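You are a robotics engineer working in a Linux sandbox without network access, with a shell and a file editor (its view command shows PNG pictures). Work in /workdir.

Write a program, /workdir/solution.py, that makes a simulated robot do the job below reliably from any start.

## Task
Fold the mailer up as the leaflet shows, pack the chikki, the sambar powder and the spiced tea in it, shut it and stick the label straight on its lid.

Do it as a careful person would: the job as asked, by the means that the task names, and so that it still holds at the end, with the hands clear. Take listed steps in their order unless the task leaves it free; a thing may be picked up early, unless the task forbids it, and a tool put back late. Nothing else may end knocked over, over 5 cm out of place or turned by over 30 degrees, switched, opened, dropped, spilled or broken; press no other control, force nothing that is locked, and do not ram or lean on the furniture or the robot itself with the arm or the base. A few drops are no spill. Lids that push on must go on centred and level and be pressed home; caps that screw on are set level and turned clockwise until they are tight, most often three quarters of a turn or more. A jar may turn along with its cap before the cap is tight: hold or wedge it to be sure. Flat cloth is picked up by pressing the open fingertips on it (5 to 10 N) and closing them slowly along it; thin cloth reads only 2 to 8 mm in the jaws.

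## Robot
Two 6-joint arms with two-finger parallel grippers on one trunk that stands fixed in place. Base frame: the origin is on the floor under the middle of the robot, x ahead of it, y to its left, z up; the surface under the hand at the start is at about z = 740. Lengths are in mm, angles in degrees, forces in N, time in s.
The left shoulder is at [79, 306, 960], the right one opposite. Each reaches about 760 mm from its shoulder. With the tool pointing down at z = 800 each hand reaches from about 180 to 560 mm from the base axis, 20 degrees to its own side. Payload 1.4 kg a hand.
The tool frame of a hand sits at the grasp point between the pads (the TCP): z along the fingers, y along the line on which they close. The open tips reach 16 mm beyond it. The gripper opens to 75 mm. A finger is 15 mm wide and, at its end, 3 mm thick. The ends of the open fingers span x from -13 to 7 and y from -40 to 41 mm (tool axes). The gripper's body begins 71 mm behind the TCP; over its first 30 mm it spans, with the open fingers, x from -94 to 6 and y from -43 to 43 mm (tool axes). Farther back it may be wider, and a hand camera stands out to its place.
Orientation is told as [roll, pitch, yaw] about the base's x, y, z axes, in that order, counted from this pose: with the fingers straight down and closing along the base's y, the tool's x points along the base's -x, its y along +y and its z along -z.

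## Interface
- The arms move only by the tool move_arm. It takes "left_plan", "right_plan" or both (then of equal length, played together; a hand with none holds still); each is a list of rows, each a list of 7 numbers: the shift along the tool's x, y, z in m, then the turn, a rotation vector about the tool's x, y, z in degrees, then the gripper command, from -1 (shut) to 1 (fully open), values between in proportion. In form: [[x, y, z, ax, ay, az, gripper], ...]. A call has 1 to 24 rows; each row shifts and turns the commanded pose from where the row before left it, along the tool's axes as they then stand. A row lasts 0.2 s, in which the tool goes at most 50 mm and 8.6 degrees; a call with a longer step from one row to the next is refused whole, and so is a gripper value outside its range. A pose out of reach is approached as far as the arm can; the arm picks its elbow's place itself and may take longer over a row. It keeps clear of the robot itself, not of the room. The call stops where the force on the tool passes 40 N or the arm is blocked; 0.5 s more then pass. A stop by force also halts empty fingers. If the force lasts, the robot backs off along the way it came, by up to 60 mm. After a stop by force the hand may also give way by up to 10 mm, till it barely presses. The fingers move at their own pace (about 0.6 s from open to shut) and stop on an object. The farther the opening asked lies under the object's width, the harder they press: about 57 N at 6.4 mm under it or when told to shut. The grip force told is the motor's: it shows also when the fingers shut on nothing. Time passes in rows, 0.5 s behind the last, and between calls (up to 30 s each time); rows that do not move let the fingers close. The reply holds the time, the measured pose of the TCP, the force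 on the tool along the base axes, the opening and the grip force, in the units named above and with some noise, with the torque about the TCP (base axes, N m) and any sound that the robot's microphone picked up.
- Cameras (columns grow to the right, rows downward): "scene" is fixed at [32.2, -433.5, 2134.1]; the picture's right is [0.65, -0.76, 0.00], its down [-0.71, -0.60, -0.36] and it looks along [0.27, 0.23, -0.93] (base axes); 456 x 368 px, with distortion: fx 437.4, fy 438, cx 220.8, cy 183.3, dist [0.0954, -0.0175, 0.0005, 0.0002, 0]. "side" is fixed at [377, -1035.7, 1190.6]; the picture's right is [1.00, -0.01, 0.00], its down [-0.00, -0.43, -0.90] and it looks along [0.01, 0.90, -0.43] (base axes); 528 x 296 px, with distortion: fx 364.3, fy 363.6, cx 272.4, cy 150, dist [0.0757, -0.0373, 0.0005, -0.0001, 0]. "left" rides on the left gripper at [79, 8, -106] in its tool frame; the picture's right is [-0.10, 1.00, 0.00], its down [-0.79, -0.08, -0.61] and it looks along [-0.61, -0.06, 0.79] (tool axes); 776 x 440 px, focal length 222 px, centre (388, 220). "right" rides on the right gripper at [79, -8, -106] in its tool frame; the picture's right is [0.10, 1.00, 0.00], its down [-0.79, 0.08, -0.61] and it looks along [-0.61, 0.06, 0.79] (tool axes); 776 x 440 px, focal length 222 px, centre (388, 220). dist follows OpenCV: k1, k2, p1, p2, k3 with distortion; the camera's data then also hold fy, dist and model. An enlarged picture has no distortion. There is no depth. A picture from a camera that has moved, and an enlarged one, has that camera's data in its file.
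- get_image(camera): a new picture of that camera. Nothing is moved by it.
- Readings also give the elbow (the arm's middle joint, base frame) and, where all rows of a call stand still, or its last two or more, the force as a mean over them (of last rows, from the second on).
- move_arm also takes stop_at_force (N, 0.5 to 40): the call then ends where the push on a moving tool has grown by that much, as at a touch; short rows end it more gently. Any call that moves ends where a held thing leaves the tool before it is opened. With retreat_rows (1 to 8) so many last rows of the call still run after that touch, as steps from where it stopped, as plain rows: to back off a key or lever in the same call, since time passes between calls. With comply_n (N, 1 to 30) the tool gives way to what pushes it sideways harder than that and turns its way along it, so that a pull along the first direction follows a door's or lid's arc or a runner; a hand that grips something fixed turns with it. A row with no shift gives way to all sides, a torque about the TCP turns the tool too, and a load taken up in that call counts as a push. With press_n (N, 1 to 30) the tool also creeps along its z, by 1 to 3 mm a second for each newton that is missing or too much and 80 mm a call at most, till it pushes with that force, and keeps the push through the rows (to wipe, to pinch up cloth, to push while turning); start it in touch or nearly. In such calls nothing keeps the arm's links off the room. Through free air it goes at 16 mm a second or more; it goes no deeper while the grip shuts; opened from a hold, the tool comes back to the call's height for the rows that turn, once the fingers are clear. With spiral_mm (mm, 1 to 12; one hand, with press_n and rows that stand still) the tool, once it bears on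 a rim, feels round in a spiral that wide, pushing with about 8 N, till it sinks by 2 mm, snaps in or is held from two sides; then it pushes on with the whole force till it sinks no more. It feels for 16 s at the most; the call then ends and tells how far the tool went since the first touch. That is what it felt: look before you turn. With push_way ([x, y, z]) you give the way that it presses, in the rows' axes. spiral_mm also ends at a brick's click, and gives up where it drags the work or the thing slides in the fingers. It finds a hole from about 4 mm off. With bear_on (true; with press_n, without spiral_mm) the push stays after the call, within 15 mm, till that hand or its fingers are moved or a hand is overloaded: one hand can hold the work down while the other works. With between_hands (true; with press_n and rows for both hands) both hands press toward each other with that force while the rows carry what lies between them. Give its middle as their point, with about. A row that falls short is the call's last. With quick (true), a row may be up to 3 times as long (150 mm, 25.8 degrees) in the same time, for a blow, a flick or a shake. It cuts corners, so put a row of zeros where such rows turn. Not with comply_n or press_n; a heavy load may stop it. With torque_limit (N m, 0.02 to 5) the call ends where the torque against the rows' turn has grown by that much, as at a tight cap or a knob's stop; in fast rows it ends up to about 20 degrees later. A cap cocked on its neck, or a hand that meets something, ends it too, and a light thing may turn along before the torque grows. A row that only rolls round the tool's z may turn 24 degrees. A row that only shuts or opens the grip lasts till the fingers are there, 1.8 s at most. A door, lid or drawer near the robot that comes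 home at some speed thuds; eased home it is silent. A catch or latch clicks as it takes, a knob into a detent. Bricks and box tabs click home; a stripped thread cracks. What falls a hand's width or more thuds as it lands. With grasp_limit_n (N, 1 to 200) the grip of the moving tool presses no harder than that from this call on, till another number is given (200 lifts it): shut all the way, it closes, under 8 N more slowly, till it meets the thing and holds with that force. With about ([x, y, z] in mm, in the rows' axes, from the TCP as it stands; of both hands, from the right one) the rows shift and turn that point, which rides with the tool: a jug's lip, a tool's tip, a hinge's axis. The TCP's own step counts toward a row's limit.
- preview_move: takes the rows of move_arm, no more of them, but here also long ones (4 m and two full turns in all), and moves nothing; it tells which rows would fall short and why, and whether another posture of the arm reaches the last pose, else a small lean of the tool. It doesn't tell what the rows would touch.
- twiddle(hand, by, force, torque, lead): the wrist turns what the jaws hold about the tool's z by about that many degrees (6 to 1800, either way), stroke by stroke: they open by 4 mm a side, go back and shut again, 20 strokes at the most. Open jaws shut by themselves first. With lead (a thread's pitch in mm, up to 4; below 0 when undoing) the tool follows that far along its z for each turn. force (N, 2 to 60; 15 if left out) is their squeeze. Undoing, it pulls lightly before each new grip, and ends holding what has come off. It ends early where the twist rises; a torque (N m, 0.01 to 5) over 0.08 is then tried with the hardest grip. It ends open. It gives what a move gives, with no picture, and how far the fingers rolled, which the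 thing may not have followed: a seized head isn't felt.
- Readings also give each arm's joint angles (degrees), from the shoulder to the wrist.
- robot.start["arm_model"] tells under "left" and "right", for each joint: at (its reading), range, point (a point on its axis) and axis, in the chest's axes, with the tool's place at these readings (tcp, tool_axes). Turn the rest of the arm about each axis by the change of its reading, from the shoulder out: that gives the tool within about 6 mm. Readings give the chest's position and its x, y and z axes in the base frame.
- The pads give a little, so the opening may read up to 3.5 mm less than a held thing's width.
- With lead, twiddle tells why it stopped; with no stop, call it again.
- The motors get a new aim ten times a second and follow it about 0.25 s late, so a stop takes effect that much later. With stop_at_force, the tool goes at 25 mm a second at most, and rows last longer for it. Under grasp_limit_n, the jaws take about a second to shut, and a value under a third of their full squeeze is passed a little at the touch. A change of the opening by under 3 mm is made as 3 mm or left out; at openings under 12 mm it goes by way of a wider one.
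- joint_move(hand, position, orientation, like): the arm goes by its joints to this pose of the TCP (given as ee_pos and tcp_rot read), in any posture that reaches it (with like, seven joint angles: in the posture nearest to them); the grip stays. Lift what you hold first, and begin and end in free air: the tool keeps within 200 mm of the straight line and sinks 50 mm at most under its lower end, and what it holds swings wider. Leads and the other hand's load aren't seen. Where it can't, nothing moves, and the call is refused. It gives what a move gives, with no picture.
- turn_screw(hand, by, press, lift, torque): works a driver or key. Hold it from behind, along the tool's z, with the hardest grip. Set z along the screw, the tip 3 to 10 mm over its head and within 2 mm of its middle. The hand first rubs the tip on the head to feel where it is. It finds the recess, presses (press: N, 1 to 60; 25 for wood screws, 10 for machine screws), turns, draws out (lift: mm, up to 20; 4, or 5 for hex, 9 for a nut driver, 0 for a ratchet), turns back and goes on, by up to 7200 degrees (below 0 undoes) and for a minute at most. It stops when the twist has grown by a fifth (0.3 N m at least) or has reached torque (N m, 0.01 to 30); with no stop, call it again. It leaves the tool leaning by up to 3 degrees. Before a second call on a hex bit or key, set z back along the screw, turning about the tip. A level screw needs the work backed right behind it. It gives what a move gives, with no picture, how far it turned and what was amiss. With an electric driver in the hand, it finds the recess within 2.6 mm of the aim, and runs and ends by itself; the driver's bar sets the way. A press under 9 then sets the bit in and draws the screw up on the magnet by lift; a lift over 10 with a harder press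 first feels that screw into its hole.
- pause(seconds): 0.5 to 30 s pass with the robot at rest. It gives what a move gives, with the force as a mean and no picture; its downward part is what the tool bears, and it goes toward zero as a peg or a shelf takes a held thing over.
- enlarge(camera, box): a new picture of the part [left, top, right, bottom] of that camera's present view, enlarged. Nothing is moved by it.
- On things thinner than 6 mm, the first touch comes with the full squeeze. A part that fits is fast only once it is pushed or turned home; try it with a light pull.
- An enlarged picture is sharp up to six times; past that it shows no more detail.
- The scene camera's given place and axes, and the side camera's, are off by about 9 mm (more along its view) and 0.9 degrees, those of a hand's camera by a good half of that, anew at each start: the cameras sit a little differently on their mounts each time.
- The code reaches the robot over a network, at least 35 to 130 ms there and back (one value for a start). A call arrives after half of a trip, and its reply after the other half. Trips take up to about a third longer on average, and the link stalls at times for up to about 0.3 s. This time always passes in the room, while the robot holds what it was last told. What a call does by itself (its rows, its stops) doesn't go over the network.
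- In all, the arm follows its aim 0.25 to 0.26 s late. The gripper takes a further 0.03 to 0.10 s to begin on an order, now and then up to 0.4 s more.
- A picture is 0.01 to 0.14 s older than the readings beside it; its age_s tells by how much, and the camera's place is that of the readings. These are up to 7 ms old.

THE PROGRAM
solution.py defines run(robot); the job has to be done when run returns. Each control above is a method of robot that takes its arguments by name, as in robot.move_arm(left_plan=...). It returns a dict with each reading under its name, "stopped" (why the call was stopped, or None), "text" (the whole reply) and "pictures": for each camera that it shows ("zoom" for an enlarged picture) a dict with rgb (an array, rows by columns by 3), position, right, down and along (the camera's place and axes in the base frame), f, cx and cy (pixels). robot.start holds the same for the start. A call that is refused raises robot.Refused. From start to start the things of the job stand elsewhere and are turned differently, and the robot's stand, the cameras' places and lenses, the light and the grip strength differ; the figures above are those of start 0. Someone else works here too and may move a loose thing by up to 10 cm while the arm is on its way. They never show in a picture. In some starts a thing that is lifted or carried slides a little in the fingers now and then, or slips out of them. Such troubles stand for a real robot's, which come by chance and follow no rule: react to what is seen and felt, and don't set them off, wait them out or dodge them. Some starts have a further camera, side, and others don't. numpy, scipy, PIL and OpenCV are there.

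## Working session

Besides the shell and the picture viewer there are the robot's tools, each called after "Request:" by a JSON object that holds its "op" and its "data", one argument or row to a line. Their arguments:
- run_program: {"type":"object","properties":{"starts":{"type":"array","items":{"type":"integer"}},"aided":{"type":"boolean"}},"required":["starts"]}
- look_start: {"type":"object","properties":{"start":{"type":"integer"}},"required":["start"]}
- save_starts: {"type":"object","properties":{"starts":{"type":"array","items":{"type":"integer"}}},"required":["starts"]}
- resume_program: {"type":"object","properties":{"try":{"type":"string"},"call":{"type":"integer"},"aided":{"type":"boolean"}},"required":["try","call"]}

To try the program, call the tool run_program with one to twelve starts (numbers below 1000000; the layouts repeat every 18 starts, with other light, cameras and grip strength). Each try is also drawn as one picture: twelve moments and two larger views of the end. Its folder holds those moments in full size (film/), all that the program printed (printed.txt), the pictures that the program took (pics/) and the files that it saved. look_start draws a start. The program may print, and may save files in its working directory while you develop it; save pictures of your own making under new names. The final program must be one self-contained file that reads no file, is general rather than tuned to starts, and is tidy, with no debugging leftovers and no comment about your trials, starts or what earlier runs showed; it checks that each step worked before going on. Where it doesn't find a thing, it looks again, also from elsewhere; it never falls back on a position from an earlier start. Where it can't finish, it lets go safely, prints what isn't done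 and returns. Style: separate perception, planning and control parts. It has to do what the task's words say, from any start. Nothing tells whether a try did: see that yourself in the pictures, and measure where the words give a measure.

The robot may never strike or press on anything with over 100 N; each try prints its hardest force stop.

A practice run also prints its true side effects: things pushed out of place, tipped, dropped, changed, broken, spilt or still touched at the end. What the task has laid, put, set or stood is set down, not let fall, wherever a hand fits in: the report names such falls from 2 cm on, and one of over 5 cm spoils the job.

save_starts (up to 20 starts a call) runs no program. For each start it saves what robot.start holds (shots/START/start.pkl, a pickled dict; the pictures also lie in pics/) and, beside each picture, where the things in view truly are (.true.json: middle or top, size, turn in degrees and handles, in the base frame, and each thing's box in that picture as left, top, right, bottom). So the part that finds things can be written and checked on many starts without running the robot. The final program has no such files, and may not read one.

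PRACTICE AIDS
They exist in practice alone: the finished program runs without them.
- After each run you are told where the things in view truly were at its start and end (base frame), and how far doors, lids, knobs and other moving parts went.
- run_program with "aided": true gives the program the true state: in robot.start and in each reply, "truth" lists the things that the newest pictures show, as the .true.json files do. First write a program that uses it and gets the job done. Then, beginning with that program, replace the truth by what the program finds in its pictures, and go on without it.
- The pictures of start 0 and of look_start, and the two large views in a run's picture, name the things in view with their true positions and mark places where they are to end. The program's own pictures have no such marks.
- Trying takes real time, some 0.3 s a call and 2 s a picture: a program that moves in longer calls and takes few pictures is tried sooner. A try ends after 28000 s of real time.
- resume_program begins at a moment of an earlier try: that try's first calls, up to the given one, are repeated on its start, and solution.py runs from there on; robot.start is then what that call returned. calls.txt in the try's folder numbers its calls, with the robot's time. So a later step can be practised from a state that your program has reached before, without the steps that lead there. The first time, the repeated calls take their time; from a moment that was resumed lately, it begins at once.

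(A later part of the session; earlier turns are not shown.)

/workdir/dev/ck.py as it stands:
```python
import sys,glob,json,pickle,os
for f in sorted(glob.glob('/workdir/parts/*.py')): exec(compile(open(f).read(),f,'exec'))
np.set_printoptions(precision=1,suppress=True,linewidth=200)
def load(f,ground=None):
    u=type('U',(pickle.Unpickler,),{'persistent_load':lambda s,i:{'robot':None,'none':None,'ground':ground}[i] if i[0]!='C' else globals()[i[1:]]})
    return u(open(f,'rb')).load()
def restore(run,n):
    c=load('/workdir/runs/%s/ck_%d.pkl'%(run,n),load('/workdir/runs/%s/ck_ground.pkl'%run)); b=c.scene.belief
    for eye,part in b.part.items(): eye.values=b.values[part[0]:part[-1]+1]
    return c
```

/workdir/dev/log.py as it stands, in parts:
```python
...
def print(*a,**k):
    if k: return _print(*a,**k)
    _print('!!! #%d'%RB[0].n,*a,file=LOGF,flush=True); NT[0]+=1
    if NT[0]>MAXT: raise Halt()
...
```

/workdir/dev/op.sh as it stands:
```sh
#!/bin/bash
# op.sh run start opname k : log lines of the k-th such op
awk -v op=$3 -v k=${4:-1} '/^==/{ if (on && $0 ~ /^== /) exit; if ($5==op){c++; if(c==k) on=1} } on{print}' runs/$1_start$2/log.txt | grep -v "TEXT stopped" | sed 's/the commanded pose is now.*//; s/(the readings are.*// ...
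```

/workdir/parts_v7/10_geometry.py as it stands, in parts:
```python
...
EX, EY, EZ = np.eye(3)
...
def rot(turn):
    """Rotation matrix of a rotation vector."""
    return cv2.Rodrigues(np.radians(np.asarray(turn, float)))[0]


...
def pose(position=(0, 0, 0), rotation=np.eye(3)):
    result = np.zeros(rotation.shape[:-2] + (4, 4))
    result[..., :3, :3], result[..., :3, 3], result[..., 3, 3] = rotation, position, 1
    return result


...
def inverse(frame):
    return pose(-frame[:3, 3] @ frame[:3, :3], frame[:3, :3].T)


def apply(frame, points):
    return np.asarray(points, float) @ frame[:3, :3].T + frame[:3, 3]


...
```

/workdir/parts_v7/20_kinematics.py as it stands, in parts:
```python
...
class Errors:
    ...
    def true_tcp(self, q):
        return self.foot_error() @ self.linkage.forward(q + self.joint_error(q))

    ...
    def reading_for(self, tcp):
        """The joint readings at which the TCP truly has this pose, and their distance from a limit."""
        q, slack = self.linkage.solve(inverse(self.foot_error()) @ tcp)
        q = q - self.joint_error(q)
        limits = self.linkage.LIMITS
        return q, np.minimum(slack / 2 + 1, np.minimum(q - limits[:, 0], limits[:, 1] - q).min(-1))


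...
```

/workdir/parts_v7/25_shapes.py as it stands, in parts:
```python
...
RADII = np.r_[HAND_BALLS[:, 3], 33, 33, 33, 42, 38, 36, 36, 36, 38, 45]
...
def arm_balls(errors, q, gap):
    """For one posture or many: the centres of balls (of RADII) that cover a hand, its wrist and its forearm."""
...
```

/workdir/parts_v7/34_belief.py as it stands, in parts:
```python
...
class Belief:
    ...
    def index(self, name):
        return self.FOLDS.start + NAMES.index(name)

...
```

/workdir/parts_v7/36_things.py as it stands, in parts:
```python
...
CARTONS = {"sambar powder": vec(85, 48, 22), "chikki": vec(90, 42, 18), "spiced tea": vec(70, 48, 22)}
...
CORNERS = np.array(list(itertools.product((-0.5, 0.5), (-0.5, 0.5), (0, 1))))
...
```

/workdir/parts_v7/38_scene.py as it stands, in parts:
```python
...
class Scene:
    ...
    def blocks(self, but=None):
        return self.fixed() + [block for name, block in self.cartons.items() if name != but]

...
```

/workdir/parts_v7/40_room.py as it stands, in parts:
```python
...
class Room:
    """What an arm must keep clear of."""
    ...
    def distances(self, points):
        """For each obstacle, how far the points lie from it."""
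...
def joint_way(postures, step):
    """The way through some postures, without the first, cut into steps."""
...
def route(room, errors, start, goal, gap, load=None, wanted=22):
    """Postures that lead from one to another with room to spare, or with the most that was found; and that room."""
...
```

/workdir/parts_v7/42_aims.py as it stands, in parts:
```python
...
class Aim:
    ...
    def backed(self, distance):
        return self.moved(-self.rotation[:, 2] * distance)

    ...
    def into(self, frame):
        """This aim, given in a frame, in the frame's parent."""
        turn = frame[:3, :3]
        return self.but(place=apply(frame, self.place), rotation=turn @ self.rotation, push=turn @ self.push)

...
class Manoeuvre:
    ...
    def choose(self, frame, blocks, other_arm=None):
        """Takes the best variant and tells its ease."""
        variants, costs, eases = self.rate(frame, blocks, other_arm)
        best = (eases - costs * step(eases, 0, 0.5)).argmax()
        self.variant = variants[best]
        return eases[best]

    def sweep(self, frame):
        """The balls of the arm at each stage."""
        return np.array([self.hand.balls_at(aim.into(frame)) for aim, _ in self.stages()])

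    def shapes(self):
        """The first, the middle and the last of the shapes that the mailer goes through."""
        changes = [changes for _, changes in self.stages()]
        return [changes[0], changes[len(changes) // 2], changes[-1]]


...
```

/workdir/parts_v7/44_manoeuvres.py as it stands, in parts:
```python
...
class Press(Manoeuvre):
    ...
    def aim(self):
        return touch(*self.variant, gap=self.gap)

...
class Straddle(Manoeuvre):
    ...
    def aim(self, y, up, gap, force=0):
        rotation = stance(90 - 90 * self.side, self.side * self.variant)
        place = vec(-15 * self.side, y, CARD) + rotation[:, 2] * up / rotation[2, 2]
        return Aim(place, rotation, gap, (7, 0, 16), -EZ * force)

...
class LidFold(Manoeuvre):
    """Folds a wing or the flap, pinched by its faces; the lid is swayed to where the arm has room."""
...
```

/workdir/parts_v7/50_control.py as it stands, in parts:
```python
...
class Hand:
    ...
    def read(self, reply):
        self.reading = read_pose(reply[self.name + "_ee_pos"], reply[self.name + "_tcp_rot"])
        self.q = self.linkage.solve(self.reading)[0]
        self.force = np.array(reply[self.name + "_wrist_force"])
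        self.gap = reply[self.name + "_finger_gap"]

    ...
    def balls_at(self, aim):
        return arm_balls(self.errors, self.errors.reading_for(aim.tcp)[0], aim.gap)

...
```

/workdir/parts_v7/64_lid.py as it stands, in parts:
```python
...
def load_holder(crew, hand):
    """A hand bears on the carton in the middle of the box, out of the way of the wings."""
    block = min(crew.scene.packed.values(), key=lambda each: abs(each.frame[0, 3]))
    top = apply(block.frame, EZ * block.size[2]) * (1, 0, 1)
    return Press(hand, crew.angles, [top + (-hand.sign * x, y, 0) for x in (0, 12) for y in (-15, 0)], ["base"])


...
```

```bash
cd /workdir; python3 dev/mont.py viz/m.png 0.9 runs/092_start25/look_0150_r.jpg runs/092_start25/look_0152_r.jpg runs/092_start27/look_0513_r.jpg runs/092_start27/look_0517_l.jpg; sed -n '120,153p;349,437p' parts/44_manoeuvres.py
```

```text
class Lever(Manoeuvre):
    """Starts a flat panel: one fingertip pins its crease, the other squeezes its edge, and the hand tips over."""

    touched = ["table"] + NAMES
    # how far from the mailer's middle line, the panel's width there, how far to tip, the pull toward the crease, seconds held
    PLANS = {"inner": ((0,), 61.4, 40, 6, 2), "front": ((50, 78), 62.3, 38, 7, 2), "back": ((112,), 61, 45, 7, 4)}

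    def __init__(self, hand, angles, name):
        super().__init__(hand, angles)
        self.name, self.panel = name, PANELS[name]
        self.spots, width, self.top, self.pull, self.hold = self.PLANS.get(name) or self.PLANS[name[0]]
        self.inset, self.span = 1 if name == "back" else 2, width - 3
        self.rest = -2.4  # the tilt with one fingertip on the card and the other barely on the table

    def variants(self):
        return itertools.product(SIDES, self.spots, (0, -15, 15))

    def cost(self):
        return abs(self.variant[2]) / 30 + (self.variant[1] - self.spots[0]) / 200

    def aim(self, tilt, width, gap, force=0, up=0, pinning=1.0, pull=0):
        """width: between the fingertips; pinning: the share of the force that is shifted to the one on the crease."""
        panel, (flip, spot, lean) = self.panel, self.variant
        upright = rot(panel.out * lean) @ tool_axes(-EZ, -panel.out * flip)
        corner = -7.5 * np.sign(upright[2, 0]) * bool(lean)
        pin = panel.crease + EX * self.side * spot + panel.out * self.inset + EZ * (CARD / 2 + up)
        pin += panel.axis * (upright[:, 0] @ panel.axis) * corner
        aim = Aim(pin, rot(panel.axis * (tilt + self.rest)) @ upright, gap, (corner, flip * width / 2, 16),
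                  -EZ * force - panel.out * pull)
        return aim.on_point((corner, flip * width / 2 * pinning, 16))

    def stages(self):
        return [(self.aim(tilt, self.span, self.span), {self.name: tilt}) for tilt in (0, self.top)]

class LidFold(Manoeuvre):
    """Folds a wing or the flap, pinched by its faces; the lid is swayed to where the arm has room."""

    working = 100

    def __init__(self, hand, angles, name):
        super().__init__(hand, angles)
        self.name, self.touched, side = name, [name], self.side
        if name == "flap":
            self.spots, self.ways = [(side * x, 272) for x in (0, 30, 55)], [-90 - side * a for a in range(0, 51, 10)]
            self.top, self.lids, self.leave = 118, (-40, -30, -20, -5), 14
        else:
            self.spots, self.ways = [(side * 122, 197), (side * 120, 180)], [-90 - side * a for a in range(0, 81, 10)]
            self.top, self.lids, self.leave = 110, (-25, -15, -5, 5), 17

    def variants(self):
        return itertools.product(self.spots, self.ways, SIDES, self.lids, self.lids)

    def cost(self):
        early, late = self.variant[3:]
        return (abs(early - self.angles["lid"]) + abs(late - early)) / 200

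    def aim(self, lid, angle, gap=0, out=0):
        return pinch(self.name, *self.variant[:3], {**self.angles, "lid": lid, self.name: angle}, gap, out)

    def way(self):
        """The lid's angle and the panel's, from now till the panel is bent farthest."""
        lid, angle = self.angles["lid"], self.angles[self.name]
        return [(np.interp(part, (0, 0.35, 1), (lid, *self.variant[3:])), angle + (self.top - angle) * part)
                for part in np.linspace(0, 1, 7)]

    def end(self):
        return self.leave - 14, max(spring_back(self.top), self.angles[self.name])

    def stages(self):
        way = self.way()
        moments = [(*way[0], 34, 42)] + [(*each, 3, 0) for each in way[::2]] + [(*self.end(), 34, 38)]
        return [(self.aim(*each), {"lid": each[0], self.name: each[1]}) for each in moments]


class LidRaise(LidFold):
    """Only stands the lid up, by a wing that stays as it is."""

    def __init__(self, hand, angles):
        super().__init__(hand, angles, ("wing", -hand.sign))
        self.ways = [-90 - self.side * slant for slant in range(30, 111, 10)]
        self.top, self.lids = angles[self.name], (0,)


class WingRoll(Manoeuvre):
    """Bends a wing on toward the lid's inside, between one fingertip on it and one on the lid's back."""

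    working, TOP = 60, 159

    def __init__(self, hand, angles):
        super().__init__(hand, angles)
        self.wing = "wing", self.side
        self.touched = [self.wing, "lid"]

    def variants(self):
        return itertools.product(range(10, 50, 5), (-20, -10, 0, 10, 20), SIDES)

    def way(self):
        return [angle for angle in (20, 45, 70, 90, 110, 125, 140) if angle > self.angles[self.wing] + 5] + [self.TOP]

    def shape(self, angle, lid):
        """lid: its angle at rest, from which the push on the wing sways it a little."""
        return {"lid": lid + np.interp(angle, (0, 45, 90, 125), (0, 5, 2, 0)), self.wing: angle}

    def aim(self, shape, off=0, load=1.0, gap=None):
        (slant, lean, flip), side, angle = self.variant, self.side, shape[self.wing]
        lid, wing = (placed(name, {**self.angles, **shape}) for name in ("lid", self.wing))
        pointing = (-side * cosd(slant) * cosd(lean), -sind(slant), -cosd(slant) * sind(lean))
        rotation, normal = lid[:3, :3] @ tool_axes(pointing, EZ * flip * side), lid[:3, 2]
        tip, closing = apply(wing, (side * 128, 193.7, -off)), rotation[:, 1] @ normal
        if gap is None:
            gap = min(75, (tip - lid[:3, 3]) @ normal / abs(closing) + np.interp(angle, (90, 120, 138), (75, 14, 0)))
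        push = wing[:3, 2] * 170 * np.radians(np.clip(angle, 0, 0.365 * angle + 6.7)) / 41 * load
        push -= normal * (push @ normal) * np.interp(angle, (115, 138), (0, 1))
        across = gap / 2 + np.interp(angle, (0, 40, 70, 120), (6, 3.5, 3, 0))
        return Aim(tip, rotation, gap, (np.interp(angle, (20, 60), (0, 4)), np.sign(closing) * across, 16), push)

    def ready(self, out=0):
        return self.aim({self.wing: self.angles[self.wing]}, 12, 0).moved(EX * self.side * out)

    def stages(self):
        shapes = [self.shape(angle, self.angles["lid"]) for angle in self.way()]
        return [(self.ready(), {})] + [(self.aim(each), each) for each in shapes]
```

View /workdir/viz/m.png

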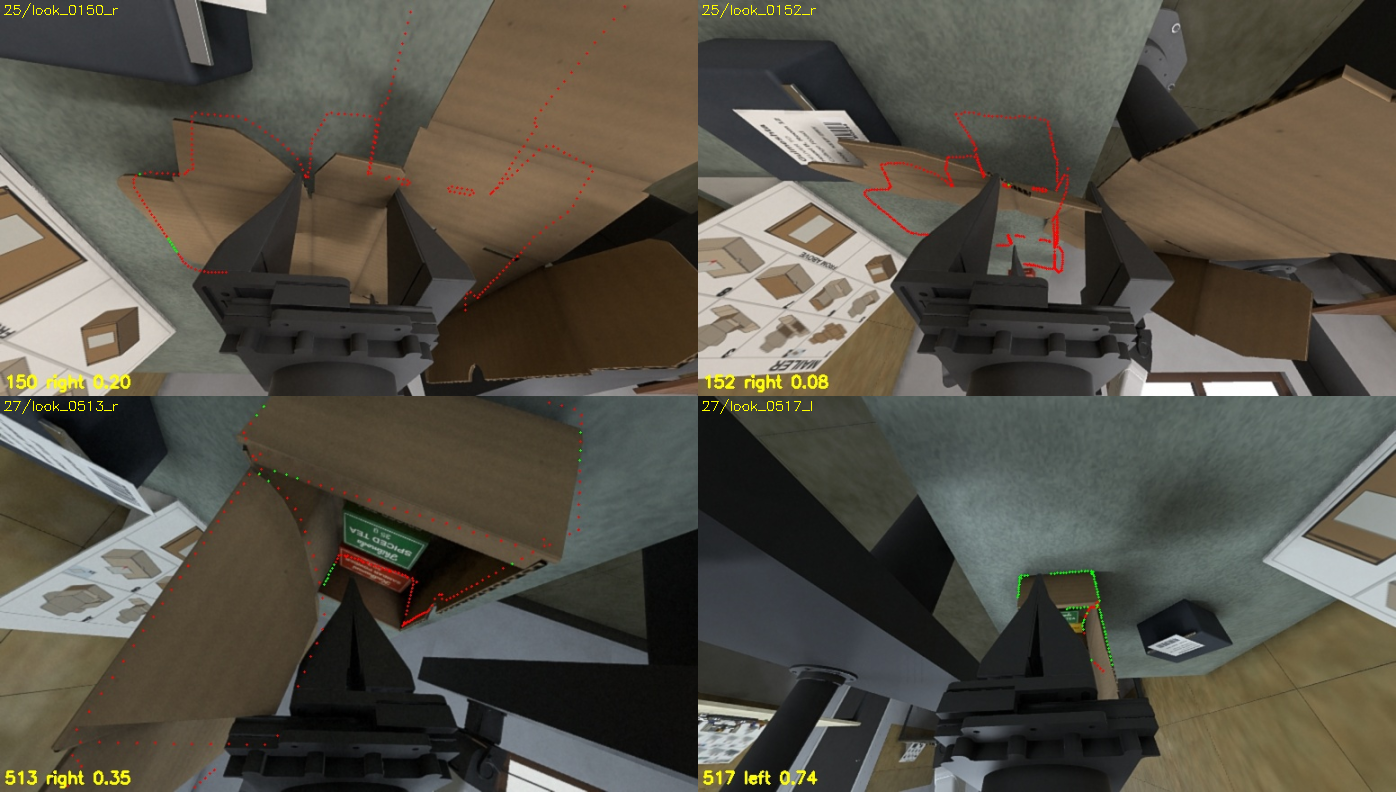

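```bash
cd /workdir; dev/sh.sh 092 21 445 462 | cut -c1-150 | grep -v "^ ->\|recovered\|park"; dev/sh.sh 092 33 439 452 | cut -c1-150| grep -v "^ ->\|recovered\|park"; grep -h -A4 "fold_on_lid LidFold" runs/092_start*/log.txt | grep "choose Press R" | cut -c1-150; cat parts/40_room.py | sed -n 5,118p
```

```text
 #445 go R [139.9 12.7 152.5] e [-0.5 -0.3 -1.1] trim [0. 0. 0.] F [-1.6 -2.1 0.9] g74.9 w+=93
 #446 look R True q0.64/135 d [-0.5 0.9 -0.5] E(363 2 -90) T(354 8 -88 t0) w+=96/93
== #446 t883 cpu92 fold_on_lid LidFold Press 
 choose LidFold L 1.21 ((-122,197),-30,-1,5,5) 
 #447 go L [-22.9 -22.5 67.] e [-0.8 0.8 2.] trim [-0.8 0.6 1.5] F [2.5 2.8 -2.4] g0.0 
 choose Press R 0.46 ([15.2 0. 25.4],t36>-23,c5) 0.5other arm 0.5other arm 0.5other arm
 #452 look R False q0.18/209 d [0. 0. 0.] E(363 2 -90) T(356 8 -88 t9) lid=3/13 w+=96/106
!!! #452 folding a wing: the mailer isn't where it was
 #453 go R [72.3 -23.6 115.3] e [0.1 0.4 1.8] trim [0. 0. 0.] F [-0.9 0.9 0.1] g0.0 
 #456 look L True q0.81/80 d [1.5 1.9 0.] E(362 3 -89) T(355 8 -88 t0) lid=-1/0 w-=11/13
 #457 look R True q0.75/78 d [-1. -0.1 0.6] E(363 3 -89) T(355 8 -88 t0) lid=0/0 w-=11/13
== #457 t909 cpu100 fold_on_lid LidFold Press 
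 choose LidFold L 1.18 ((-122,197),-30,-1,-5,-5) 
 choose Press R 0.59 ([15.2 -15. 25.4],t36>0,c46) 0.7t+ 0.7t+ 0.6w+
 #459 look R True q0.59/127 d [0.8 0.3 -0.3] E(363 2 -89) T(355 8 -88 t0) 
 #460 go R [15.2 -15. 33.4] e [0.3 -0.7 -2.] trim [-0.2 0.5 1.6] F [2. -2.3 1.] g0.0 
 #461 go R [15.2 -15. 25.4] e [3.6 -2.6 -3.5] trim [-0.2 0.5 1.6] F [0.6 -0.2 15.2] g0.0 
 #439 go R [139.9 12.5 152.1] e [0.3 0.2 -0.8] trim [0. 0. 0.] F [-0. 0.5 -1.] g75.0 w+=90
 #440 look R True q0.60/144 d [-0.1 0.1 0.4] E(368 10 -91) T(356 7 -92 t0) w+=91/90
== #440 t822 cpu93 fold_on_lid LidFold Press 
 choose LidFold L 1.18 ((-122,197),-30,-1,5,5) 
 #441 go L [-19.8 -17.9 62.7] e [-1.2 0.9 -0.3] trim [-0.5 0.1 -0.1] F [0.9 0.5 -3.4] g0.0 
 choose Press R 0.46 ([20.5 0. 25.4],t36>-23,c5) 0.5w+ 0.5w+ 0.5w+
 #446 look R False q0.22/208 d [0. 0. 0.] E(368 10 -91) T(358 7 -92 t12) lid=2/18 w+=91/102
!!! #446 folding a wing: the mailer isn't where it was
 #447 go R [77.5 -23.6 115.4] e [-0.4 -0.1 -0.3] trim [0. 0. 0.] F [-1.1 1.6 -1.7] g0.0 
 #450 look L True q0.80/83 d [1. 2.8 0.3] E(367 11 -91) T(356 7 -92 t0) lid=-1/0 w-=8/10
 #451 look R True q0.75/81 d [0.5 1.1 0.1] E(366 11 -91) T(356 7 -92 t0) lid=0/0 w-=8/10
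== #451 t849 cpu102 fold_on_lid LidFold Press 
 choose LidFold L 1.15 ((-122,197),-30,-1,5,5) 
 choose Press R 0.47 ([20.5 0. 25.4],t36>-23,c5) 0.5w+ 0.5w+ 0.5w+
   choose Press R 0.46 ([15.2  0.  25.4],t36>-23,c5) 0.5other arm 0.5other arm 0.5other arm
   choose Press R 0.59 ([ 15.2 -15.   25.4],t36>0,c46) 0.7t+ 0.7t+ 0.6w+
   choose Press R 0.61 ([  9.1 -15.   24.3],t36>-23,c26) 
   choose Press R 0.47 ([16.3  0.  25.4],t36>-23,c5) 0.5other arm 0.5other arm 0.5other arm
   choose Press R 0.57 ([ 16.3 -15.   25.4],t36>0,c46) 0.7t+ 0.7t+ 0.6w+
   choose Press R 0.60 ([ 16.3 -15.   25.4],t36>0,c46) 
   choose Press R 0.58 ([ 17.3 -15.   25. ],t36>-23,c26) 0.6front 0.6front 0.6front
   choose Press R 0.58 ([ 4.2  0.  25.8],t48>-39,c-12) 0.6front 0.6w+ 0.6front
   choose Press R 0.50 ([ 22.2 -15.   25.6],t36>0,c46) 0.5other arm 0.5other arm 0.5other arm
   choose Press R 0.46 ([20.5  0.  25.4],t36>-23,c5) 0.5w+ 0.5w+ 0.5w+
   choose Press R 0.47 ([20.5  0.  25.4],t36>-23,c5) 0.5w+ 0.5w+ 0.5w+
   choose Press R 0.57 ([ 10.9 -15.   25.2],t36>-23,c26) 0.6front 0.6front 0.6front
   choose Press R 0.57 ([21.4  0.  25.4],t36>-23,c26) 0.6front 0.6front 0.6front

def outline_maps():
    """For each panel, how far each point of the flat blank's plane lies outside it."""
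    coarse = BLANK.map[2::4, 2::4]
    return np.array([cv2.distanceTransform(np.pad(np.uint8(coarse != index), 60, constant_values=1), cv2.DIST_L2, 5)
                     for index in range(len(NAMES))])


OUTLINE_MAPS = outline_maps()


class Block:
    """An upright box that stands on the table."""

    def __init__(self, frame, size):
        """frame: at the middle of its foot."""
        self.frame, self.size = frame, np.array(size, float)

    def distance(self, points):
        local = apply(inverse(self.frame), points) - EZ * self.size[2] / 2
        beyond = np.abs(local) - self.size / 2
        return np.linalg.norm(np.maximum(beyond, 0), axis=-1) + np.minimum(beyond.max(-1), 0)


ROBOT_BODY = [Block(pose((0, 0, 0)), (326, 830, 852)), Block(pose((0, 0, 0)), (90, 90, 2000))]


class Room:
    """What an arm must keep clear of."""

    def __init__(self, frame, angles, blocks=(), other_arm=None, touched=()):
        self.table, self.blocks, self.other_arm = frame[2, 3], list(blocks), other_arm
        self.frames, self.touched = frame @ all_placed(angles), touched

    def distances(self, points):
        """For each obstacle, how far the points lie from it."""
        found = {"table": points[..., 2] - self.table}
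        for name, frame, outside in zip(NAMES, self.frames, OUTLINE_MAPS):
            flat = apply(inverse(frame), points)
            cell = (flat[..., :2] - BLANK.CORNER + 60).clip(0, vec(*outside.shape[::-1]) - 1).astype(int)
            found[name] = np.hypot(outside[cell[..., 1], cell[..., 0]], flat[..., 2] - CARD / 2) - CARD / 2
        found["robot"] = np.minimum(*(block.distance(points) for block in ROBOT_BODY)) - 10
        found["robot"][..., -4:] = 1000
        for index, block in enumerate(self.blocks):
            found["thing", index] = block.distance(points)
        if self.other_arm is not None:
            found["other arm"] = arm_distance(points, self.other_arm) - 5
        return found

    def gap(self, balls):
        return min((distance - RADII).min() for name, distance in self.distances(balls).items()
                   if name not in self.touched)

    def eases(self, balls, working):
        """For each obstacle, the room left as a share of what is wanted, which grows away from the fingertips.

        So many mm of the fingers' ends may meet what is to be touched.
        """
        back = np.r_[16 - HAND_BALLS[:, 2], np.full(len(RADII) - len(HAND_BALLS), 200)]
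        wanted = 6 + np.minimum(0.2 * back, 16)
        return {name: ((distance - RADII + 3) / wanted)[..., back > (working if name in self.touched else 0)].min(-1)
                for name, distance in self.distances(balls).items()}


def joint_way(postures, step):
    """The way through some postures, without the first, cut into steps."""
    way = []
    for a, b in zip(postures, postures[1:]):
        count = 1 + int((np.abs(b - a) * (1.5, 1.5, 1.5, 1, 1, 0.7)).max() / step)
        way += [a + (b - a) * (i + 1) / count for i in range(count)]
    return way


def route(room, errors, start, goal, gap, load=None, wanted=22):
    """Postures that lead from one to another with room to spare, or with the most that was found; and that room."""
    def tightest(postures, floor):
        least = wanted
        way = joint_way(postures, 3.5)
        for index in np.argsort((np.arange(len(way)) * 0.618) % 1):
            balls = arm_balls(errors, way[index], gap)
            allowed = min(max(np.linalg.norm(balls - end, axis=1).mean(), 0) * 0.25 + spare
                          for end, spare in zip(ends, spares))
            least = min(least, room_at(way[index], balls) + max(wanted - allowed, 0))
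            if least <= floor:
                break
        return least

    def room_at(q, balls):
        if load is None:
            return room.gap(balls)
        return min(room.gap(balls), *(far.min() - 5 for far in room.distances(apply(errors.true_tcp(q), load)).values()))

    def raised(q, back, up):
        tcp = errors.true_tcp(q)
        posture, margin = errors.reading_for(shifted(tcp, EZ * up - tcp[:3, 2] * back))
        return posture if margin > 0 else q

    ends = [arm_balls(errors, q, gap) for q in (start, goal)]
    spares = [room_at(q, end) - 1 for q, end in zip((start, goal), ends)]
    chance, limits = np.random.default_rng(0), errors.linkage.LIMITS
    ways = [[]] + [[raised(start, a, b), raised(goal, a, b)] for a, b in
                   ((40, 0), (0, 40), (50, 50), (100, 0), (0, 110), (80, 110), (0, 200))]
    for _ in range(150):
        early, late = (raised(q, chance.uniform(0, 110), chance.uniform(0, 120)) for q in (start, goal))
        middle = (early + late) / 2 + chance.normal(size=6) * (20, 15, 15, 25, 25, 25)
        ways.append([early, middle.clip(limits[:, 0] + 5, limits[:, 1] - 5), late])
    best, most = [], -np.inf
    for way in ways:
        least = tightest([start] + way + [goal], most)
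        if least > most:
            best, most = way, least
        if most >= wanted - 3:
            break
    return best + [goal], most
```

```bash
cd /workdir; cat parts/25_shapes.py | sed -n 5,49p; cat > /tmp/a.py <<'E'
exec(open('dev/ck.py').read())
c=restore('092_start33',440)
h=c.right
p=load_holder(c,h); 
fold=LidFold(c.left,c.angles,('wing',-1)); fold.choose(c.frame,c.scene.blocks())
p.changes=fold.shapes(); print(p.choose(c.frame,c.scene.blocks(),fold.sweep(c.frame)),p.variant)
for b in (0,15,35,60,90):
    balls=h.balls_at(p.aim().backed(b).into(c.frame))
    r=Room(c.frame,c.angles,[],None,p.touched)
    d={n:(x-RADII) for n,x in r.distances(balls).items()}
    print(b,[(n,round(x.min()),int(x.argmin())) for n,x in d.items() if x.min()<25])
room=Room(c.frame,c.angles,c.scene.blocks(),None)
way,most=route(room,h.errors,h.aim_q,h.errors.reading_for(p.aim().backed(35).into(c.frame).tcp)[0],75)
print(len(way),most)
for q in joint_way([h.aim_q]+way,8):
    d={n:(x-RADII) for n,x in room.distances(arm_balls(h.errors,q,0)).items()}
    print(apply(inverse(c.frame)@h.errors.true_tcp(q),(0,0,16)),[(n,round(x.min()),int(x.argmin())) for n,x in d.items() if x.min()<20])
E
python3 /tmp/a.py | cut -c1-200
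```

```text
def make_hand_balls():
    """Rows of x, y, z, radius and the side (0 for the body) that a ball moves to as the jaws open."""
    balls = []
    for back in (2, 6, 11, 17, 24, 32, 41, 51, 62):
        radius = np.interp(back, (0, 20, 40, 55, 68), (3, 9, 15, 20, 25)) / 2
        heel = np.interp(back, (0, 20, 40, 55, 68), (-8, -23, -45, -68, -95))
        for x in np.linspace(7 - radius, heel + radius, 2 + int((7 - heel) / (2.2 * radius + 3))):
            balls += [(x, s * radius, 16 - back, radius, s) for s in SIDES]
    balls += [(x, y, -73, 13, 0) for x in (-7, -32, -57, -82) for y in (-37, -12, 12, 37)]
    balls += [(-44, 0, z, 33, 0) for z in (-105, -135, -165, -195)]
    balls += [(x, 0, z, 11, 0) for x, z in ((0, -125), (20, -128), (40, -131), (62, -131))]
    return np.array(balls + [(88, 0, -118, 22, 0)], float)


HAND_BALLS = make_hand_balls()
RADII = np.r_[HAND_BALLS[:, 3], 33, 33, 33, 42, 38, 36, 36, 36, 38, 45]
STOUT = RADII > 4


def hand_balls(gap):
    return HAND_BALLS[:, :3] + np.outer(HAND_BALLS[:, 4], EY) * gap / 2


def arm_balls(errors, q, gap):
    """For one posture or many: the centres of balls (of RADII) that cover a hand, its wrist and its forearm."""
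    tcp, points, axes = errors.linkage.chain(q + errors.joint_error(q))
    elbow, knuckle, wrist, above = points[..., 2, :], points[..., 3, :], points[..., 4, :], axes[..., 4, :]
    links = [wrist + above * 35, wrist + above * 65, (wrist + knuckle) / 2 + above * 45]
    links += [knuckle + (elbow - knuckle) * part for part in (0, 0.15, 0.3, 0.45, 0.6, 0.8, 1)]
    hand = hand_balls(gap) @ np.swapaxes(tcp[..., :3, :3], -1, -2) + tcp[..., None, :3, 3]
    return apply(errors.foot_error(), np.concatenate([hand, np.stack(links, -2)], -2))


def arm_distance(points, balls):
    """How far points lie from an arm in one posture or several; the slim ends of its fingers are left out."""
    centres, flat = balls[..., STOUT, :].reshape(-1, 3), points.reshape(-1, 3)
    least = np.full(len(flat), np.inf, np.float32)
    x, y, z = np.float32(flat.T)
    for (a, b, c), radius in zip(np.float32(centres), itertools.cycle(np.float32(RADII[STOUT]))):
        np.minimum(least, np.sqrt((x - a) ** 2 + (y - b) ** 2 + (z - c) ** 2) - radius, out=least)
    return least.reshape(points.shape[:-1])


def arm_gap(a, b):
    return (arm_distance(a, b) - RADII).min()
0.4611428075268936 (array([20.5,  0. , 25.4]), array([[ 0.8, -0.1, -0.5],
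       [ 0.1, -1. ,  0.2],
       [-0.5, -0.2, -0.8]]))
0 [('base', 22, 0), ('front', 18, 77), ('flap', 24, 100), (('wing', 1), 11, 74)]
15 [(('wing', 1), 2, 74)]
35 [(('wing', 1), -9, 74)]
60 [(('wing', 1), -3, 74)]
90 [(('wing', 1), 16, 57)]
4 19.975129961933945
[146.7  54.  156.1] []
[158.3  55.4 162.8] []
[139.1  31.1 175.4] []
[122.6   5.5 185.3] []
[108.6 -20.8 192.6] []
[ 97.  -47.  197.4] []
[ 87.4 -72.5 200.2] []
[ 79.6 -97.  201.2] []
[  73.2 -120.3  201. ] []
[  67.7 -142.1  199.8] []
[  67.3 -135.5  179. ] []
[  66.6 -122.8  162.1] []
[  64.9 -105.2  150.3] []
[ 61.9 -83.7 144.4] []
[ 57.6 -60.  145. ] []
[ 52.1 -35.5 152.2] []
[ 45.8 -11.7 166.1] []
[ 40.4  -7.3 138.3] []
[ 36.9  -5.2 110.8] [(('wing', 1), 13, 65)]
[35.1 -5.2 83.6] [(('wing', 1), -1, 74)]
[35.  -7.2 57.2] [(('wing', 1), -9, 74)]
```

```bash
cd /workdir; sed -n '439,486p' parts/44_manoeuvres.py; for s in 21 24 29 30 32 33 34 35; do echo -n "$s: "; awk '/== .*shut_lid/{on=1} /stick_label/{on=0} on&&/look/{for(i=1;i<=NF;i++) if($i~/^lid=/) printf "%s %s; ",$3,$i} on&&/\[.* -36\. .* 65\.7\]/{printf "press %s | ",substr($0,index($0," e "),20)}' runs/092_start$s/log.txt; echo; done; ls runs/092_start24/pics | tail -3
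```

```text
class Shut(Manoeuvre):
    """Brings the lid down with one fingertip on its back, while the other keeps the flap aimed into the box."""

    touched, working = ("flap", "lid", "front"), 70
    # the lid's angle, the flap's, where the fingertip is on the flap, the hand's pitch
    WAY = [(14, 104, 43, 5), (28, 104, 43, 8), (42, 106, 43, 10), (52, 113, 43, 12), (58, 113, 42, 12),
           (64, 113, 39, 12), (71, 109, 32, 12)]

    def variants(self):
        return itertools.product((0, -15 * self.side), (0, 10 * self.side, 20 * self.side), (0, 180))

    def clip(self, lid, flap, reach, pitch, slack=0, off=0, load=1.0):
        """slack: how far the finger at the lid's back stays off it."""
        (x, lean, camera), shape, rest = self.variant, {"back": 90, "lid": lid, "flap": flap}, self.angles["flap"]
        lid_frame, flap_frame, rotation = placed("lid", shape), placed("flap", shape), stance(camera, lean, pitch)
        normal, hinge = lid_frame[:3, 2], vec(x, 59, 64.2)
        finger = np.sign(rotation[:, 1] @ normal)
        tip, across = apply(flap_frame, (x, 236.6 + reach, -off)), finger * rotation[:, 1]
        gap = min(75, (tip - lid_frame[:3, 3]) @ normal / (across @ normal) + slack)
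        on_flap = flap_frame[:3, 2] * 290 * np.clip((flap - rest) / (0.6 * rest + 11), 0, 1) / reach
        missing = np.interp(lid, (0, 12), (0, 300)) - cross(tip - hinge, on_flap)[0]
        on_lid = max(missing / cross(tip - across * gap - hinge, normal)[0], 0) * np.interp(slack, (0, 14), (1, 0))
        on = (0, finger * (gap / 2 + np.interp(flap, (70, 130), (2.5, 0))), 16)
        return Aim(tip, rotation, gap, on, load * (on_flap + normal * on_lid) * (1, 0.15, 0.8))

    def ready(self, off):
        return self.clip(self.angles["lid"], self.angles["flap"], 43, 5, 50, off, 0)

    def way(self):
        """Aims, each with the lid's and the flap's angle, till the flap is within the front wall."""
        lid = self.angles["lid"]
        moments = [(lid + 3, max(85, self.angles["flap"]), 43, 2, 40), (max(lid, 6), 100, 43, 3, 8)]
        moments += [each for each in self.WAY if each[0] > min(lid, 45)]
        return [(self.clip(*each), {"lid": each[0], "flap": each[1]}) for each in moments]

    def press(self, lid, along, load, off=0):
        """One fingertip on the lid's back, so far from its hinge."""
        (x, lean, camera), frame = self.variant, placed("lid", {"back": 90, "lid": lid})
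        rotation = stance(camera, lean, np.interp(lid, (70, 90), (15, 0)))
        return Aim(apply(frame, (x, 121.7 + along, -off)), rotation, 75, (0, np.sign(rotation[1, 1]) * 39, 16),
                   frame[:3, 2] * load * 355 / along)

    def stages(self):
        return [(self.ready(14), {})] + self.way() + [(self.press(90, 95, 0), {"lid": 90, "flap": 92})]


# ============================================================================
# Planning: the manoeuvres with the cartons and the label
21: press  e [ 1.   3.2 -2.8]  | R lid=85/91; 
24: press  e [ 7.  20.6 11.2]  | R lid=76/73; R lid=79/90; press  e [ 2.1  1.8 -3.9]  | R lid=88/92; R lid=89/92; 
29: press  e [ 2.5 -1.  -4.1]  | R lid=85/91; 
30: press  e [ 0.1 17.1 16.6]  | R lid=88/70; 
32: press  e [-2.6 22.2 10.4]  | R lid=82/78; press  e [ 5.2 18.4 11.6]  | R lid=80/78; press  e [ 4.5 24.  11.2]  | R lid=80/79; 
33: press  e [ 8.   2.4 -2. ]  | R lid=85/91; 
34: press  e [ 1.1 21.6 12.9]  | R lid=76/73; R lid=76/92; press  e [-1.1  2.9 -2.5]  | R lid=83/92; 
35: press  e [ 3.3  0.3 -2.7]  | R lid=84/91; 
667_left.png
668_right.json
668_right.png
```

```bash
cd /workdir; for s in 24 30 34 21; do echo "-- $s"; dev/op.sh 092 $s shut_lid 1 | grep -v "choose Press\|go L\|look L\|park" | cut -c1-135 | sed 's/trim \[[^]]*\]//' | sed 's/front=.*lid=/lid=/; s/fe+=.*w+=/w+=/; s/o+=.*w-=/w-=/; s/o-=.*//'; done; dev/op.sh 092 24 shut_lid 2 | head -12 | cut -c1-150
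```

```text
-- 24
== #542 t1066 cpu103 shut_lid
 choose Shut R 1.19 (0,20,0) 
 #549 look R True q0.81/81 d [-1. -0.2 0.6] E(362 8 -90) T(365 4 -91 t0) 
 #550 go R [0. 29.7 207.1] e [0.7 -2. -3.5]  F [-3.8 6.1 2.] g73.1 
 #551 go R [0. 15.5 184.1] e [0.3 -0.1 2.2]  F [3.7 -2.8 -0.2] g73.1 flap=84 lid=0
 #552 go R [0. 5.2 168.1] e [1.2 -2.8 -2.1]  F [-1.9 2.4 3.1] g52.3 flap=102 lid=9
 #553 go R [0. -7.5 156.8] e [2. -4.2 -5.2]  F [-1.5 0.6 2.1] g43.5 flap=107 lid=19
 #554 go R [0. -27.9 138.] e [1.8 -0.7 -1.8]  F [-2.3 1. 2.4] g46.4 lid=30
 #555 go R [0. -41.9 113.9] e [1.7 2.1 5.6]  F [-0.7 0.2 3.8] g49.6 lid=38
 #556 go R [0. -44.1 93.8] e [2.1 1. 2.3]  F [3. -3.1 4.7] g53.5 flap=112 lid=50
 #557 go R [0. -46.5 83.8] e [1.4 1.8 3.2]  F [1.3 -1.5 6.5] g56.9 flap=116 lid=54
 #558 go R [0. -47.8 75.7] e [0.8 4.2 0.8]  F [4. -3.9 7.2] g60.5 flap=119 lid=59
 #559 go R [0. -51.1 69.6] e [0.7 7. 3.1]  F [0.7 -0.4 7.7] g61.3 lid=62
 #560 go R [0. -24.4 80.4] e [7. 9.8 -1.5]  F [-0.8 5.7 2.6] g73.3 w-=106 flap=100 lid=76
 #561 go R [0. -36. 65.7] e [7. 20.6 11.2]  F [4. 0.7 15.7] g73.3 
 #563 go R [0. -36. 135.7] e [-7.5 -3.5 3.2]  F [0.8 -0.6 -1.3] g73.1 w-=110
 #565 look R True q0.79/76 d [7.6 18. 0.3] E(347 6 -100) T(343 -3 -103 t0) lid=76/73 flap=93/102
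 -> E(347 6 -100) T(343 -3 -103 t0) lid=76/73 flap=93/102 w+=92/92 o+=89/90 t+=86/85 i+=95/9
-- 30
== #567 t1130 cpu112 shut_lid
 choose Shut R 1.26 (0,20,0) 
 #574 look R True q0.81/46 d [-1.4 0.2 0.7] E(344 13 -88) T(339 13 -89 t0) 
 #575 go R [0. 29.1 208.4] e [0.3 -0.4 -3.9]  F [-3. 4.4 1.9] g74.9 back=91
 #576 go R [0. 13.7 183.4] e [1.4 -1.7 0.2]  F [-1.7 2.7 2.6] g74.9 lid=3 flap=86
 #577 go R [0. 5.2 168.1] e [1.7 -2.6 -2.1]  F [-1.3 0.9 3.] g52.2 lid=10 flap=102
 #578 go R [0. -7.5 156.8] e [2.4 -3.9 -2.7]  F [-1.4 1.4 2.] g44.2 lid=19 flap=105
 #579 go R [0. -27.9 138.] e [1.6 -2. -1.8]  F [-0.8 2.8 3.] g46.7 lid=29
 #580 go R [0. -41.9 113.9] e [1.5 4.3 5.1]  F [2.2 -1.3 3.3] g50.2 lid=36 flap=111 t+=88
 #581 go R [0. -44.1 93.8] e [0.4 5.9 1.4]  F [1.1 0.4 6.4] g53.1 lid=46 flap=122
 #582 go R [0. -46.5 83.8] e [0.1 5.4 2.6]  F [0.2 -0.1 5.2] g57.6 lid=50
 #583 go R [0. -47.8 75.7] e [-0.2 5.4 0.8]  F [4.7 -2.9 5.3] g63.4 lid=55
 #584 go R [0. -51.1 69.6] e [-0.6 11.9 3.3]  F [0.3 -0. 5.2] g63.0 flap=125
 #585 go R [0. -24.4 80.4] e [-0. 6.5 3.7]  F [2.7 2. 4.6] g73.3 w-=97 lid=75 flap=101
 #586 go R [0. -36. 65.7] e [0.1 17.1 16.6]  F [4.7 1.1 15.8] g73.3 
 #588 go R [0. -36. 135.7] e [-0.6 -9.6 0.4]  F [-0.7 1.4 -1.1] g73.0 
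 #590 look R True q0.70/146 d [7.4 2.9 1.8] E(344 17 -91) T(333 12 -92 t0) lid=88/70 flap=92/103
 -> E(344 17 -91) T(333 12 -92 t0) lid=88/70 flap=92/103 w+=89/89 o+=89/90 t+=86/88 i+=95/91
-- 34
== #539 t1081 cpu120 shut_lid
 choose Shut R 0.76 (0,20,0) 
 #547 look R True q0.69/64 d [0.4 -4. -0.2] E(346 13 -80) T(363 9 -81 t0) 
 #548 go R [0. 31.5 208.2] e [1.1 0.2 -1.8]  F [-4. 6.4 2.4] g73.1 
 #549 go R [0. 16.3 184.4] e [0.3 -0.2 2.1]  F [-1.2 3.7 3.1] g73.1 lid=1 flap=82
 #550 go R [0. 5.2 168.1] e [1.2 -2. -2.5]  F [-2.4 3.5 3.4] g52.5 lid=10 flap=101
 #551 go R [0. -7.5 156.8] e [1.1 -3.7 -3.7]  F [0.3 -0.2 2.3] g44.6 lid=19 flap=104
 #552 go R [0. -27.9 138.] e [1.2 -0.2 -0.1]  F [-0.7 1.9 4.] g44.6 lid=29
 #553 go R [0. -41.9 113.9] e [1.3 3.4 3.6]  F [1.2 -1.1 2.5] g51.2 lid=38 flap=107
 #554 go R [0. -44.1 93.8] e [0.6 0.9 0.4]  F [0.9 -2.3 2.7] g54.1 lid=51 flap=112
 #555 go R [0. -46.5 83.8] e [0.2 2. 0.6]  F [0.1 -0.8 3.6] g57.5 lid=56 flap=114
 #556 go R [0. -47.8 75.7] e [0.1 2.7 1.8]  F [0.2 -1.1 5.3] g60.8 lid=60
 #557 go R [0. -51.1 69.6] e [-0.2 2.3 1.7]  F [-0.2 -1.8 6.9] g60.8 lid=67 flap=111
 #558 go R [0. -24.4 80.4] e [1.8 13.5 4.]  F [0.3 4.5 3.8] g74.9 lid=71 flap=103
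 #559 go R [0. -36. 65.7] e [1.1 21.6 12.9]  F [2.1 0.3 14.9] g74.9 lid=75 w-=101 flap=101
 #561 go R [0. -36. 135.7] e [-2. -4.2 1.6]  F [0.9 0.4 -0.5] g74.6 w-=103
 #563 look R True q0.84/133 d [9.8 8.4 0.8] E(340 15 -86) T(353 3 -88 t0) lid=76/73
 -> E(340 15 -86) T(353 3 -88 t0) lid=76/73 flap=96/102 w+=93/93 o+=89/90 t+=85/85 i+=95/95 
-- 21
== #512 t1032 cpu115 shut_lid
 choose Shut R 1.26 (0,20,0) 
 #519 look R True q0.79/84 d [0.2 -1.7 0.5] E(359 2 -90) T(354 8 -88 t0) 
 #520 go R [0. 31.2 208.1] e [-0. 0.6 -0.3]  F [-5.2 7.8 2.5] g74.9 back=91
 #521 go R [0. 16.1 184.3] e [0.7 -3.1 -1.]  F [1.9 -1.3 1.] g74.9 lid=2 flap=86
 #522 go R [0. 5.2 168.1] e [0.9 -3.3 -2.2]  F [-1.7 1.4 2.4] g52.1 lid=10 flap=102
 #523 go R [0. -7.5 156.8] e [1.6 -4.8 -4.]  F [-1.5 0. 2.7] g43.2 lid=19 flap=106
 #524 go R [0. -27.9 138.] e [1.4 -0.2 -0.1]  F [-2.6 1.8 3.] g46.5 lid=28
 #525 go R [0. -41.9 113.9] e [1.1 5.2 4.5]  F [-1.1 0.8 4.5] g49.8 lid=36 flap=111
 #526 go R [0. -44.1 93.8] e [0.9 5.1 3.1]  F [0.1 -0.6 5.] g54.1 lid=45 flap=120
 #527 go R [0. -46.5 83.8] e [0.2 5.4 3.4]  F [-0. -0.8 5.] g57.8 lid=50
 #528 go R [0. -47.8 75.7] e [-0.7 2.5 1.2]  F [4.3 -4.2 6.9] g61.4 lid=58
 #529 go R [0. -51.1 69.6] e [0.1 3.2 1.]  F [-0.2 -1.4 7.5] g61.4 lid=66 flap=116
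 #530 go R [0. -24.4 80.4] e [0.1 5.5 -0.9]  F [-2.2 4.5 2.9] g74.9 w-=102 lid=80 flap=98
 #531 go R [0. -36. 65.7] e [1. 3.2 -2.8]  F [-0.4 2.8 9.3] g74.9 w-=93 lid=91 flap=88
 #533 go R [0. -36. 135.7] e [-0.7 -4.2 -0.8]  F [0.7 -0.5 -1.8] g74.6 
 #535 look R True q0.72/127 d [3.1 -1.1 1.9] E(362 5 -89) T(353 7 -88 t0) lid=85/91
 -> E(362 5 -89) T(353 7 -88 t0) lid=85/91 flap=90/88 w+=93/93 o+=89/90 t+=86/87 i+=95/92 fe
== #565 t1110 cpu107 shut_lid
 choose Shut R 1.30 (0,10,0) 
 choose Press L 1.23 ([-95.5 -40. 66.],t48>167,c-87) 
 #567 look L True q0.78/138 d [-6. 2.5 0.3] E(346 1 -100) T(343 -3 -103 t0) flap=90/102
 #568 go L [-95.5 -40. 74.] e [0.4 -1.9 -1.6] trim [-0.4 1.6 1.3] F [-2.6 3.4 -0.4] g0.0 
 #569 go L [-95.5 -40. 66.] e [-3.2 4. -3.2] trim [-0.4 1.6 1.3] F [0.5 3.3 13.4] g0.0 
 #571 look R True q0.72/141 d [0.9 0.4 -1.3] E(344 3 -101) T(343 -3 -103 t0) lid=79/90
 #572 go R [0. -70.6 45.2] e [-5. -13. 12.7] trim [4. 10.4 -10.2] F [5.3 -6. 3.8] g72.7 flap=88 lid=92
 #573 go R [0. -59.5 37.7] e [-5.2 -23.2 28.] trim [6.1 16. -16.] F [-0.6 -10.7 19.4] g73.9 
 #574 go R [0. -56.1 43.4] e [-5.1 -25.7 22.4] trim [8.1 16. -16.] F [2.6 -13.3 22.6] g73.7 
 #575 go R [0. -44.1 93.8] e [15.7 8.6 -26.7] trim [1.9 12.6 -5.3] F [2.1 0.1 -0.6] g54.2 
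 #576 go R [0. -46.5 83.8] e [7.5 7.1 -14.9] trim [-1.1 9.8 0.6] F [0.8 0.3 -0.3] g58.8 
```

```bash
cd /workdir; cat > /tmp/a.py <<'E'
exec(open('dev/ck.py').read())
import re
for s in (21,29,33,35,24,30,32,34):
    L=open(f'runs/092_start{s}/log.txt').read()
    n=int(re.search(r'== #(\d+) \S+ \S+ shut_lid',L)[1]); D=pickle.load(open(f'runs/092_start{s}/data.pkl','rb'))
    before=[d for d in D if d['n']<=n+9][-1]; after=[d for d in D if d['n']>n+16][0]
    t=before['truth']; m=t['mailer']; F=pose((*m['centre'][:2],740),rot(EZ*m['yaw'])); o=[]
    for k,sz in CARTONS.items():
        G=inverse(F)@pose((*t[k]['centre'][:2],740),rot(EZ*t[k]['yaw'])); p=apply(G,CORNERS*sz); o.append('%s %.0f..%.0f'%(k[:3],p[:,0].min(),p[:,0].max()))
    hold=re.findall(r'choose Press L.*',L[L.index('shut_lid'):])[:1]
    print(s,*o,'w-',before['ang'][('wing',-1)],'->',after['ang'][('wing',-1)],'w+',before['ang'][('wing',1)],'lid',after['ang']['lid'],hold)
E
python3 /tmp/a.py | cut -c1-220
```

```text
21 sam -77..-27 chi 37..79 spi -21..29 w- 93.4 -> 93.4 w+ 92.8 lid 91.1 ['choose Press L 1.30 ([-95.5 -20.   66. ],t36>180,c-65) ']
29 sam -79..-31 chi 34..78 spi -22..28 w- 94.3 -> 94.3 w+ 90.6 lid 91.1 ['choose Press L 1.30 ([-95.5   0.   66. ],t36>180,c-65) ']
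33 sam -79..-29 chi 39..83 spi -18..30 w- 92.3 -> 92.3 w+ 81.5 lid 91.1 ['choose Press L 1.30 ([-95.5   0.   66. ],t36>180,c-65) ']
35 sam -79..-30 chi 37..82 spi -20..28 w- 93.2 -> 93.1 w+ 93.2 lid 91.1 ['choose Press L 1.30 ([-95.5 -20.   66. ],t36>180,c-65) ']
24 sam -81..-31 chi 37..79 spi -22..28 w- 93.3 -> 93.4 w+ 91.5 lid 73.2 ['choose Press L 1.30 ([-95.5 -40.   66. ],t36>158,c-44) ']
30 sam -81..-31 chi 35..79 spi -23..27 w- 94.5 -> 94.5 w+ 88.7 lid 69.5 ['choose Press L 1.30 ([-95.5 -20.   66. ],t36>180,c-65) ']
32 sam -50..-2 chi 46..88 spi -2..46 w- 93.5 -> 110.4 w+ 91.4 lid 78.2 ['choose Press L 1.24 ([-95.5   0.   66. ],t48>-176,c-95) ']
34 sam -79..-31 chi 28..72 spi -19..29 w- 92.6 -> 92.7 w+ 92.6 lid 72.9 ['choose Press L 1.30 ([-95.5 -40.   66. ],t36>158,c-44) ']
```

```bash
cd /workdir; cat > /tmp/a.py <<'E'
exec(open('dev/ck.py').read())
s=32
D=pickle.load(open(f'runs/092_start{s}/data.pkl','rb')); last=None
for d in D:
    if d['n']<545: continue
    t=d['truth']; m=t['mailer']; F=pose((*m['centre'][:2],740),rot(EZ*m['yaw'])); o=[]
    for k,sz in CARTONS.items():
        G=inverse(F)@pose((*t[k]['centre'][:2],740),rot(EZ*t[k]['yaw'])); o.append('%s %.0f,%.0f'%(k[:3],G[0,3],G[1,3]))
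    if o!=last: print(d['n'],*o,m['tilt'],end=' | ')
    last=o
E
python3 /tmp/a.py; echo; grep "^==" runs/092_start32/log.txt | awk '{print $2,$5,$6,$7}' | tail -22 | tr '\n' ';'; echo; grep -h "look" runs/092_start*/log.txt | grep -o "t[1-9][0-9]*)" | sort | uniq -c | tr '\n' ' '
```

```text
548 sam -56,2 chi 407,37 spi 411,180 0 | 557 sam -56,2 chi 54,-3 spi 411,180 0 | 563 sam -57,2 chi 56,4 spi 409,181 0 | 572 sam -57,2 chi 56,4 spi 2,1 0 | 578 sam -57,2 chi 58,4 spi 3,4 0 | 595 sam -34,3 chi 59,3 spi 14,4 0 | 635 sam -33,4 chi 60,5 spi 15,6 7 | 639 sam -29,3 chi 64,5 spi 19,5 0 | 670 sam -29,3 chi 64,5 spi 19,6 0 | 673 sam -29,4 chi 64,5 spi 19,6 0 | 677 sam -27,4 chi 66,5 spi 21,6 0 | 688 sam -27,3 chi 66,5 spi 21,5 0 | 695 sam -26,3 chi 67,5 spi 22,5 0 | 711 sam -26,4 chi 67,5 spi 22,6 0 | 718 sam -26,4 chi 67,5 spi 22,5 0 | 731 sam -25,4 chi 68,6 spi 23,6 0 | 738 sam -26,4 chi 68,6 spi 23,6 0 | 751 sam -26,4 chi 68,7 spi 22,7 0 | 784 sam -25,3 chi 68,6 spi 22,6 0 | 
#513 seat_side L ;#521 pick_up sambar powder;#528 set_down  ;#536 pick_up chikki ;#542 set_down  ;#548 pick_up chikki ;#555 set_down  ;#563 pick_up spiced tea;#569 set_down  ;#578 fold_on_lid LidRaise Press;#595 fold_on_lid LidFold Press;#614 roll_wing R ;#629 fold_on_lid LidFold Press;#650 roll_wing L ;#670 fold_on_lid LidFold Press;#688 shut_lid  ;#711 shut_lid  ;#731 shut_lid  ;#751 stick_label  ;#751 take_label  ;#757 lay_label Stick ;#774 smooth_label L ;
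     16 t1)       2 t11)       8 t12)       2 t14)       8 t15)      14 t16)       2 t17)      23 t18)       6 t19)       8 t2)       2 t21)       1 t22)       7 t3)      12 t30)       2 t31)       3 t34)       3 t35)      11 t4)      14 t5)       2 t57)       8 t6)       6 t7)       5 t8)       8 t9) 
```

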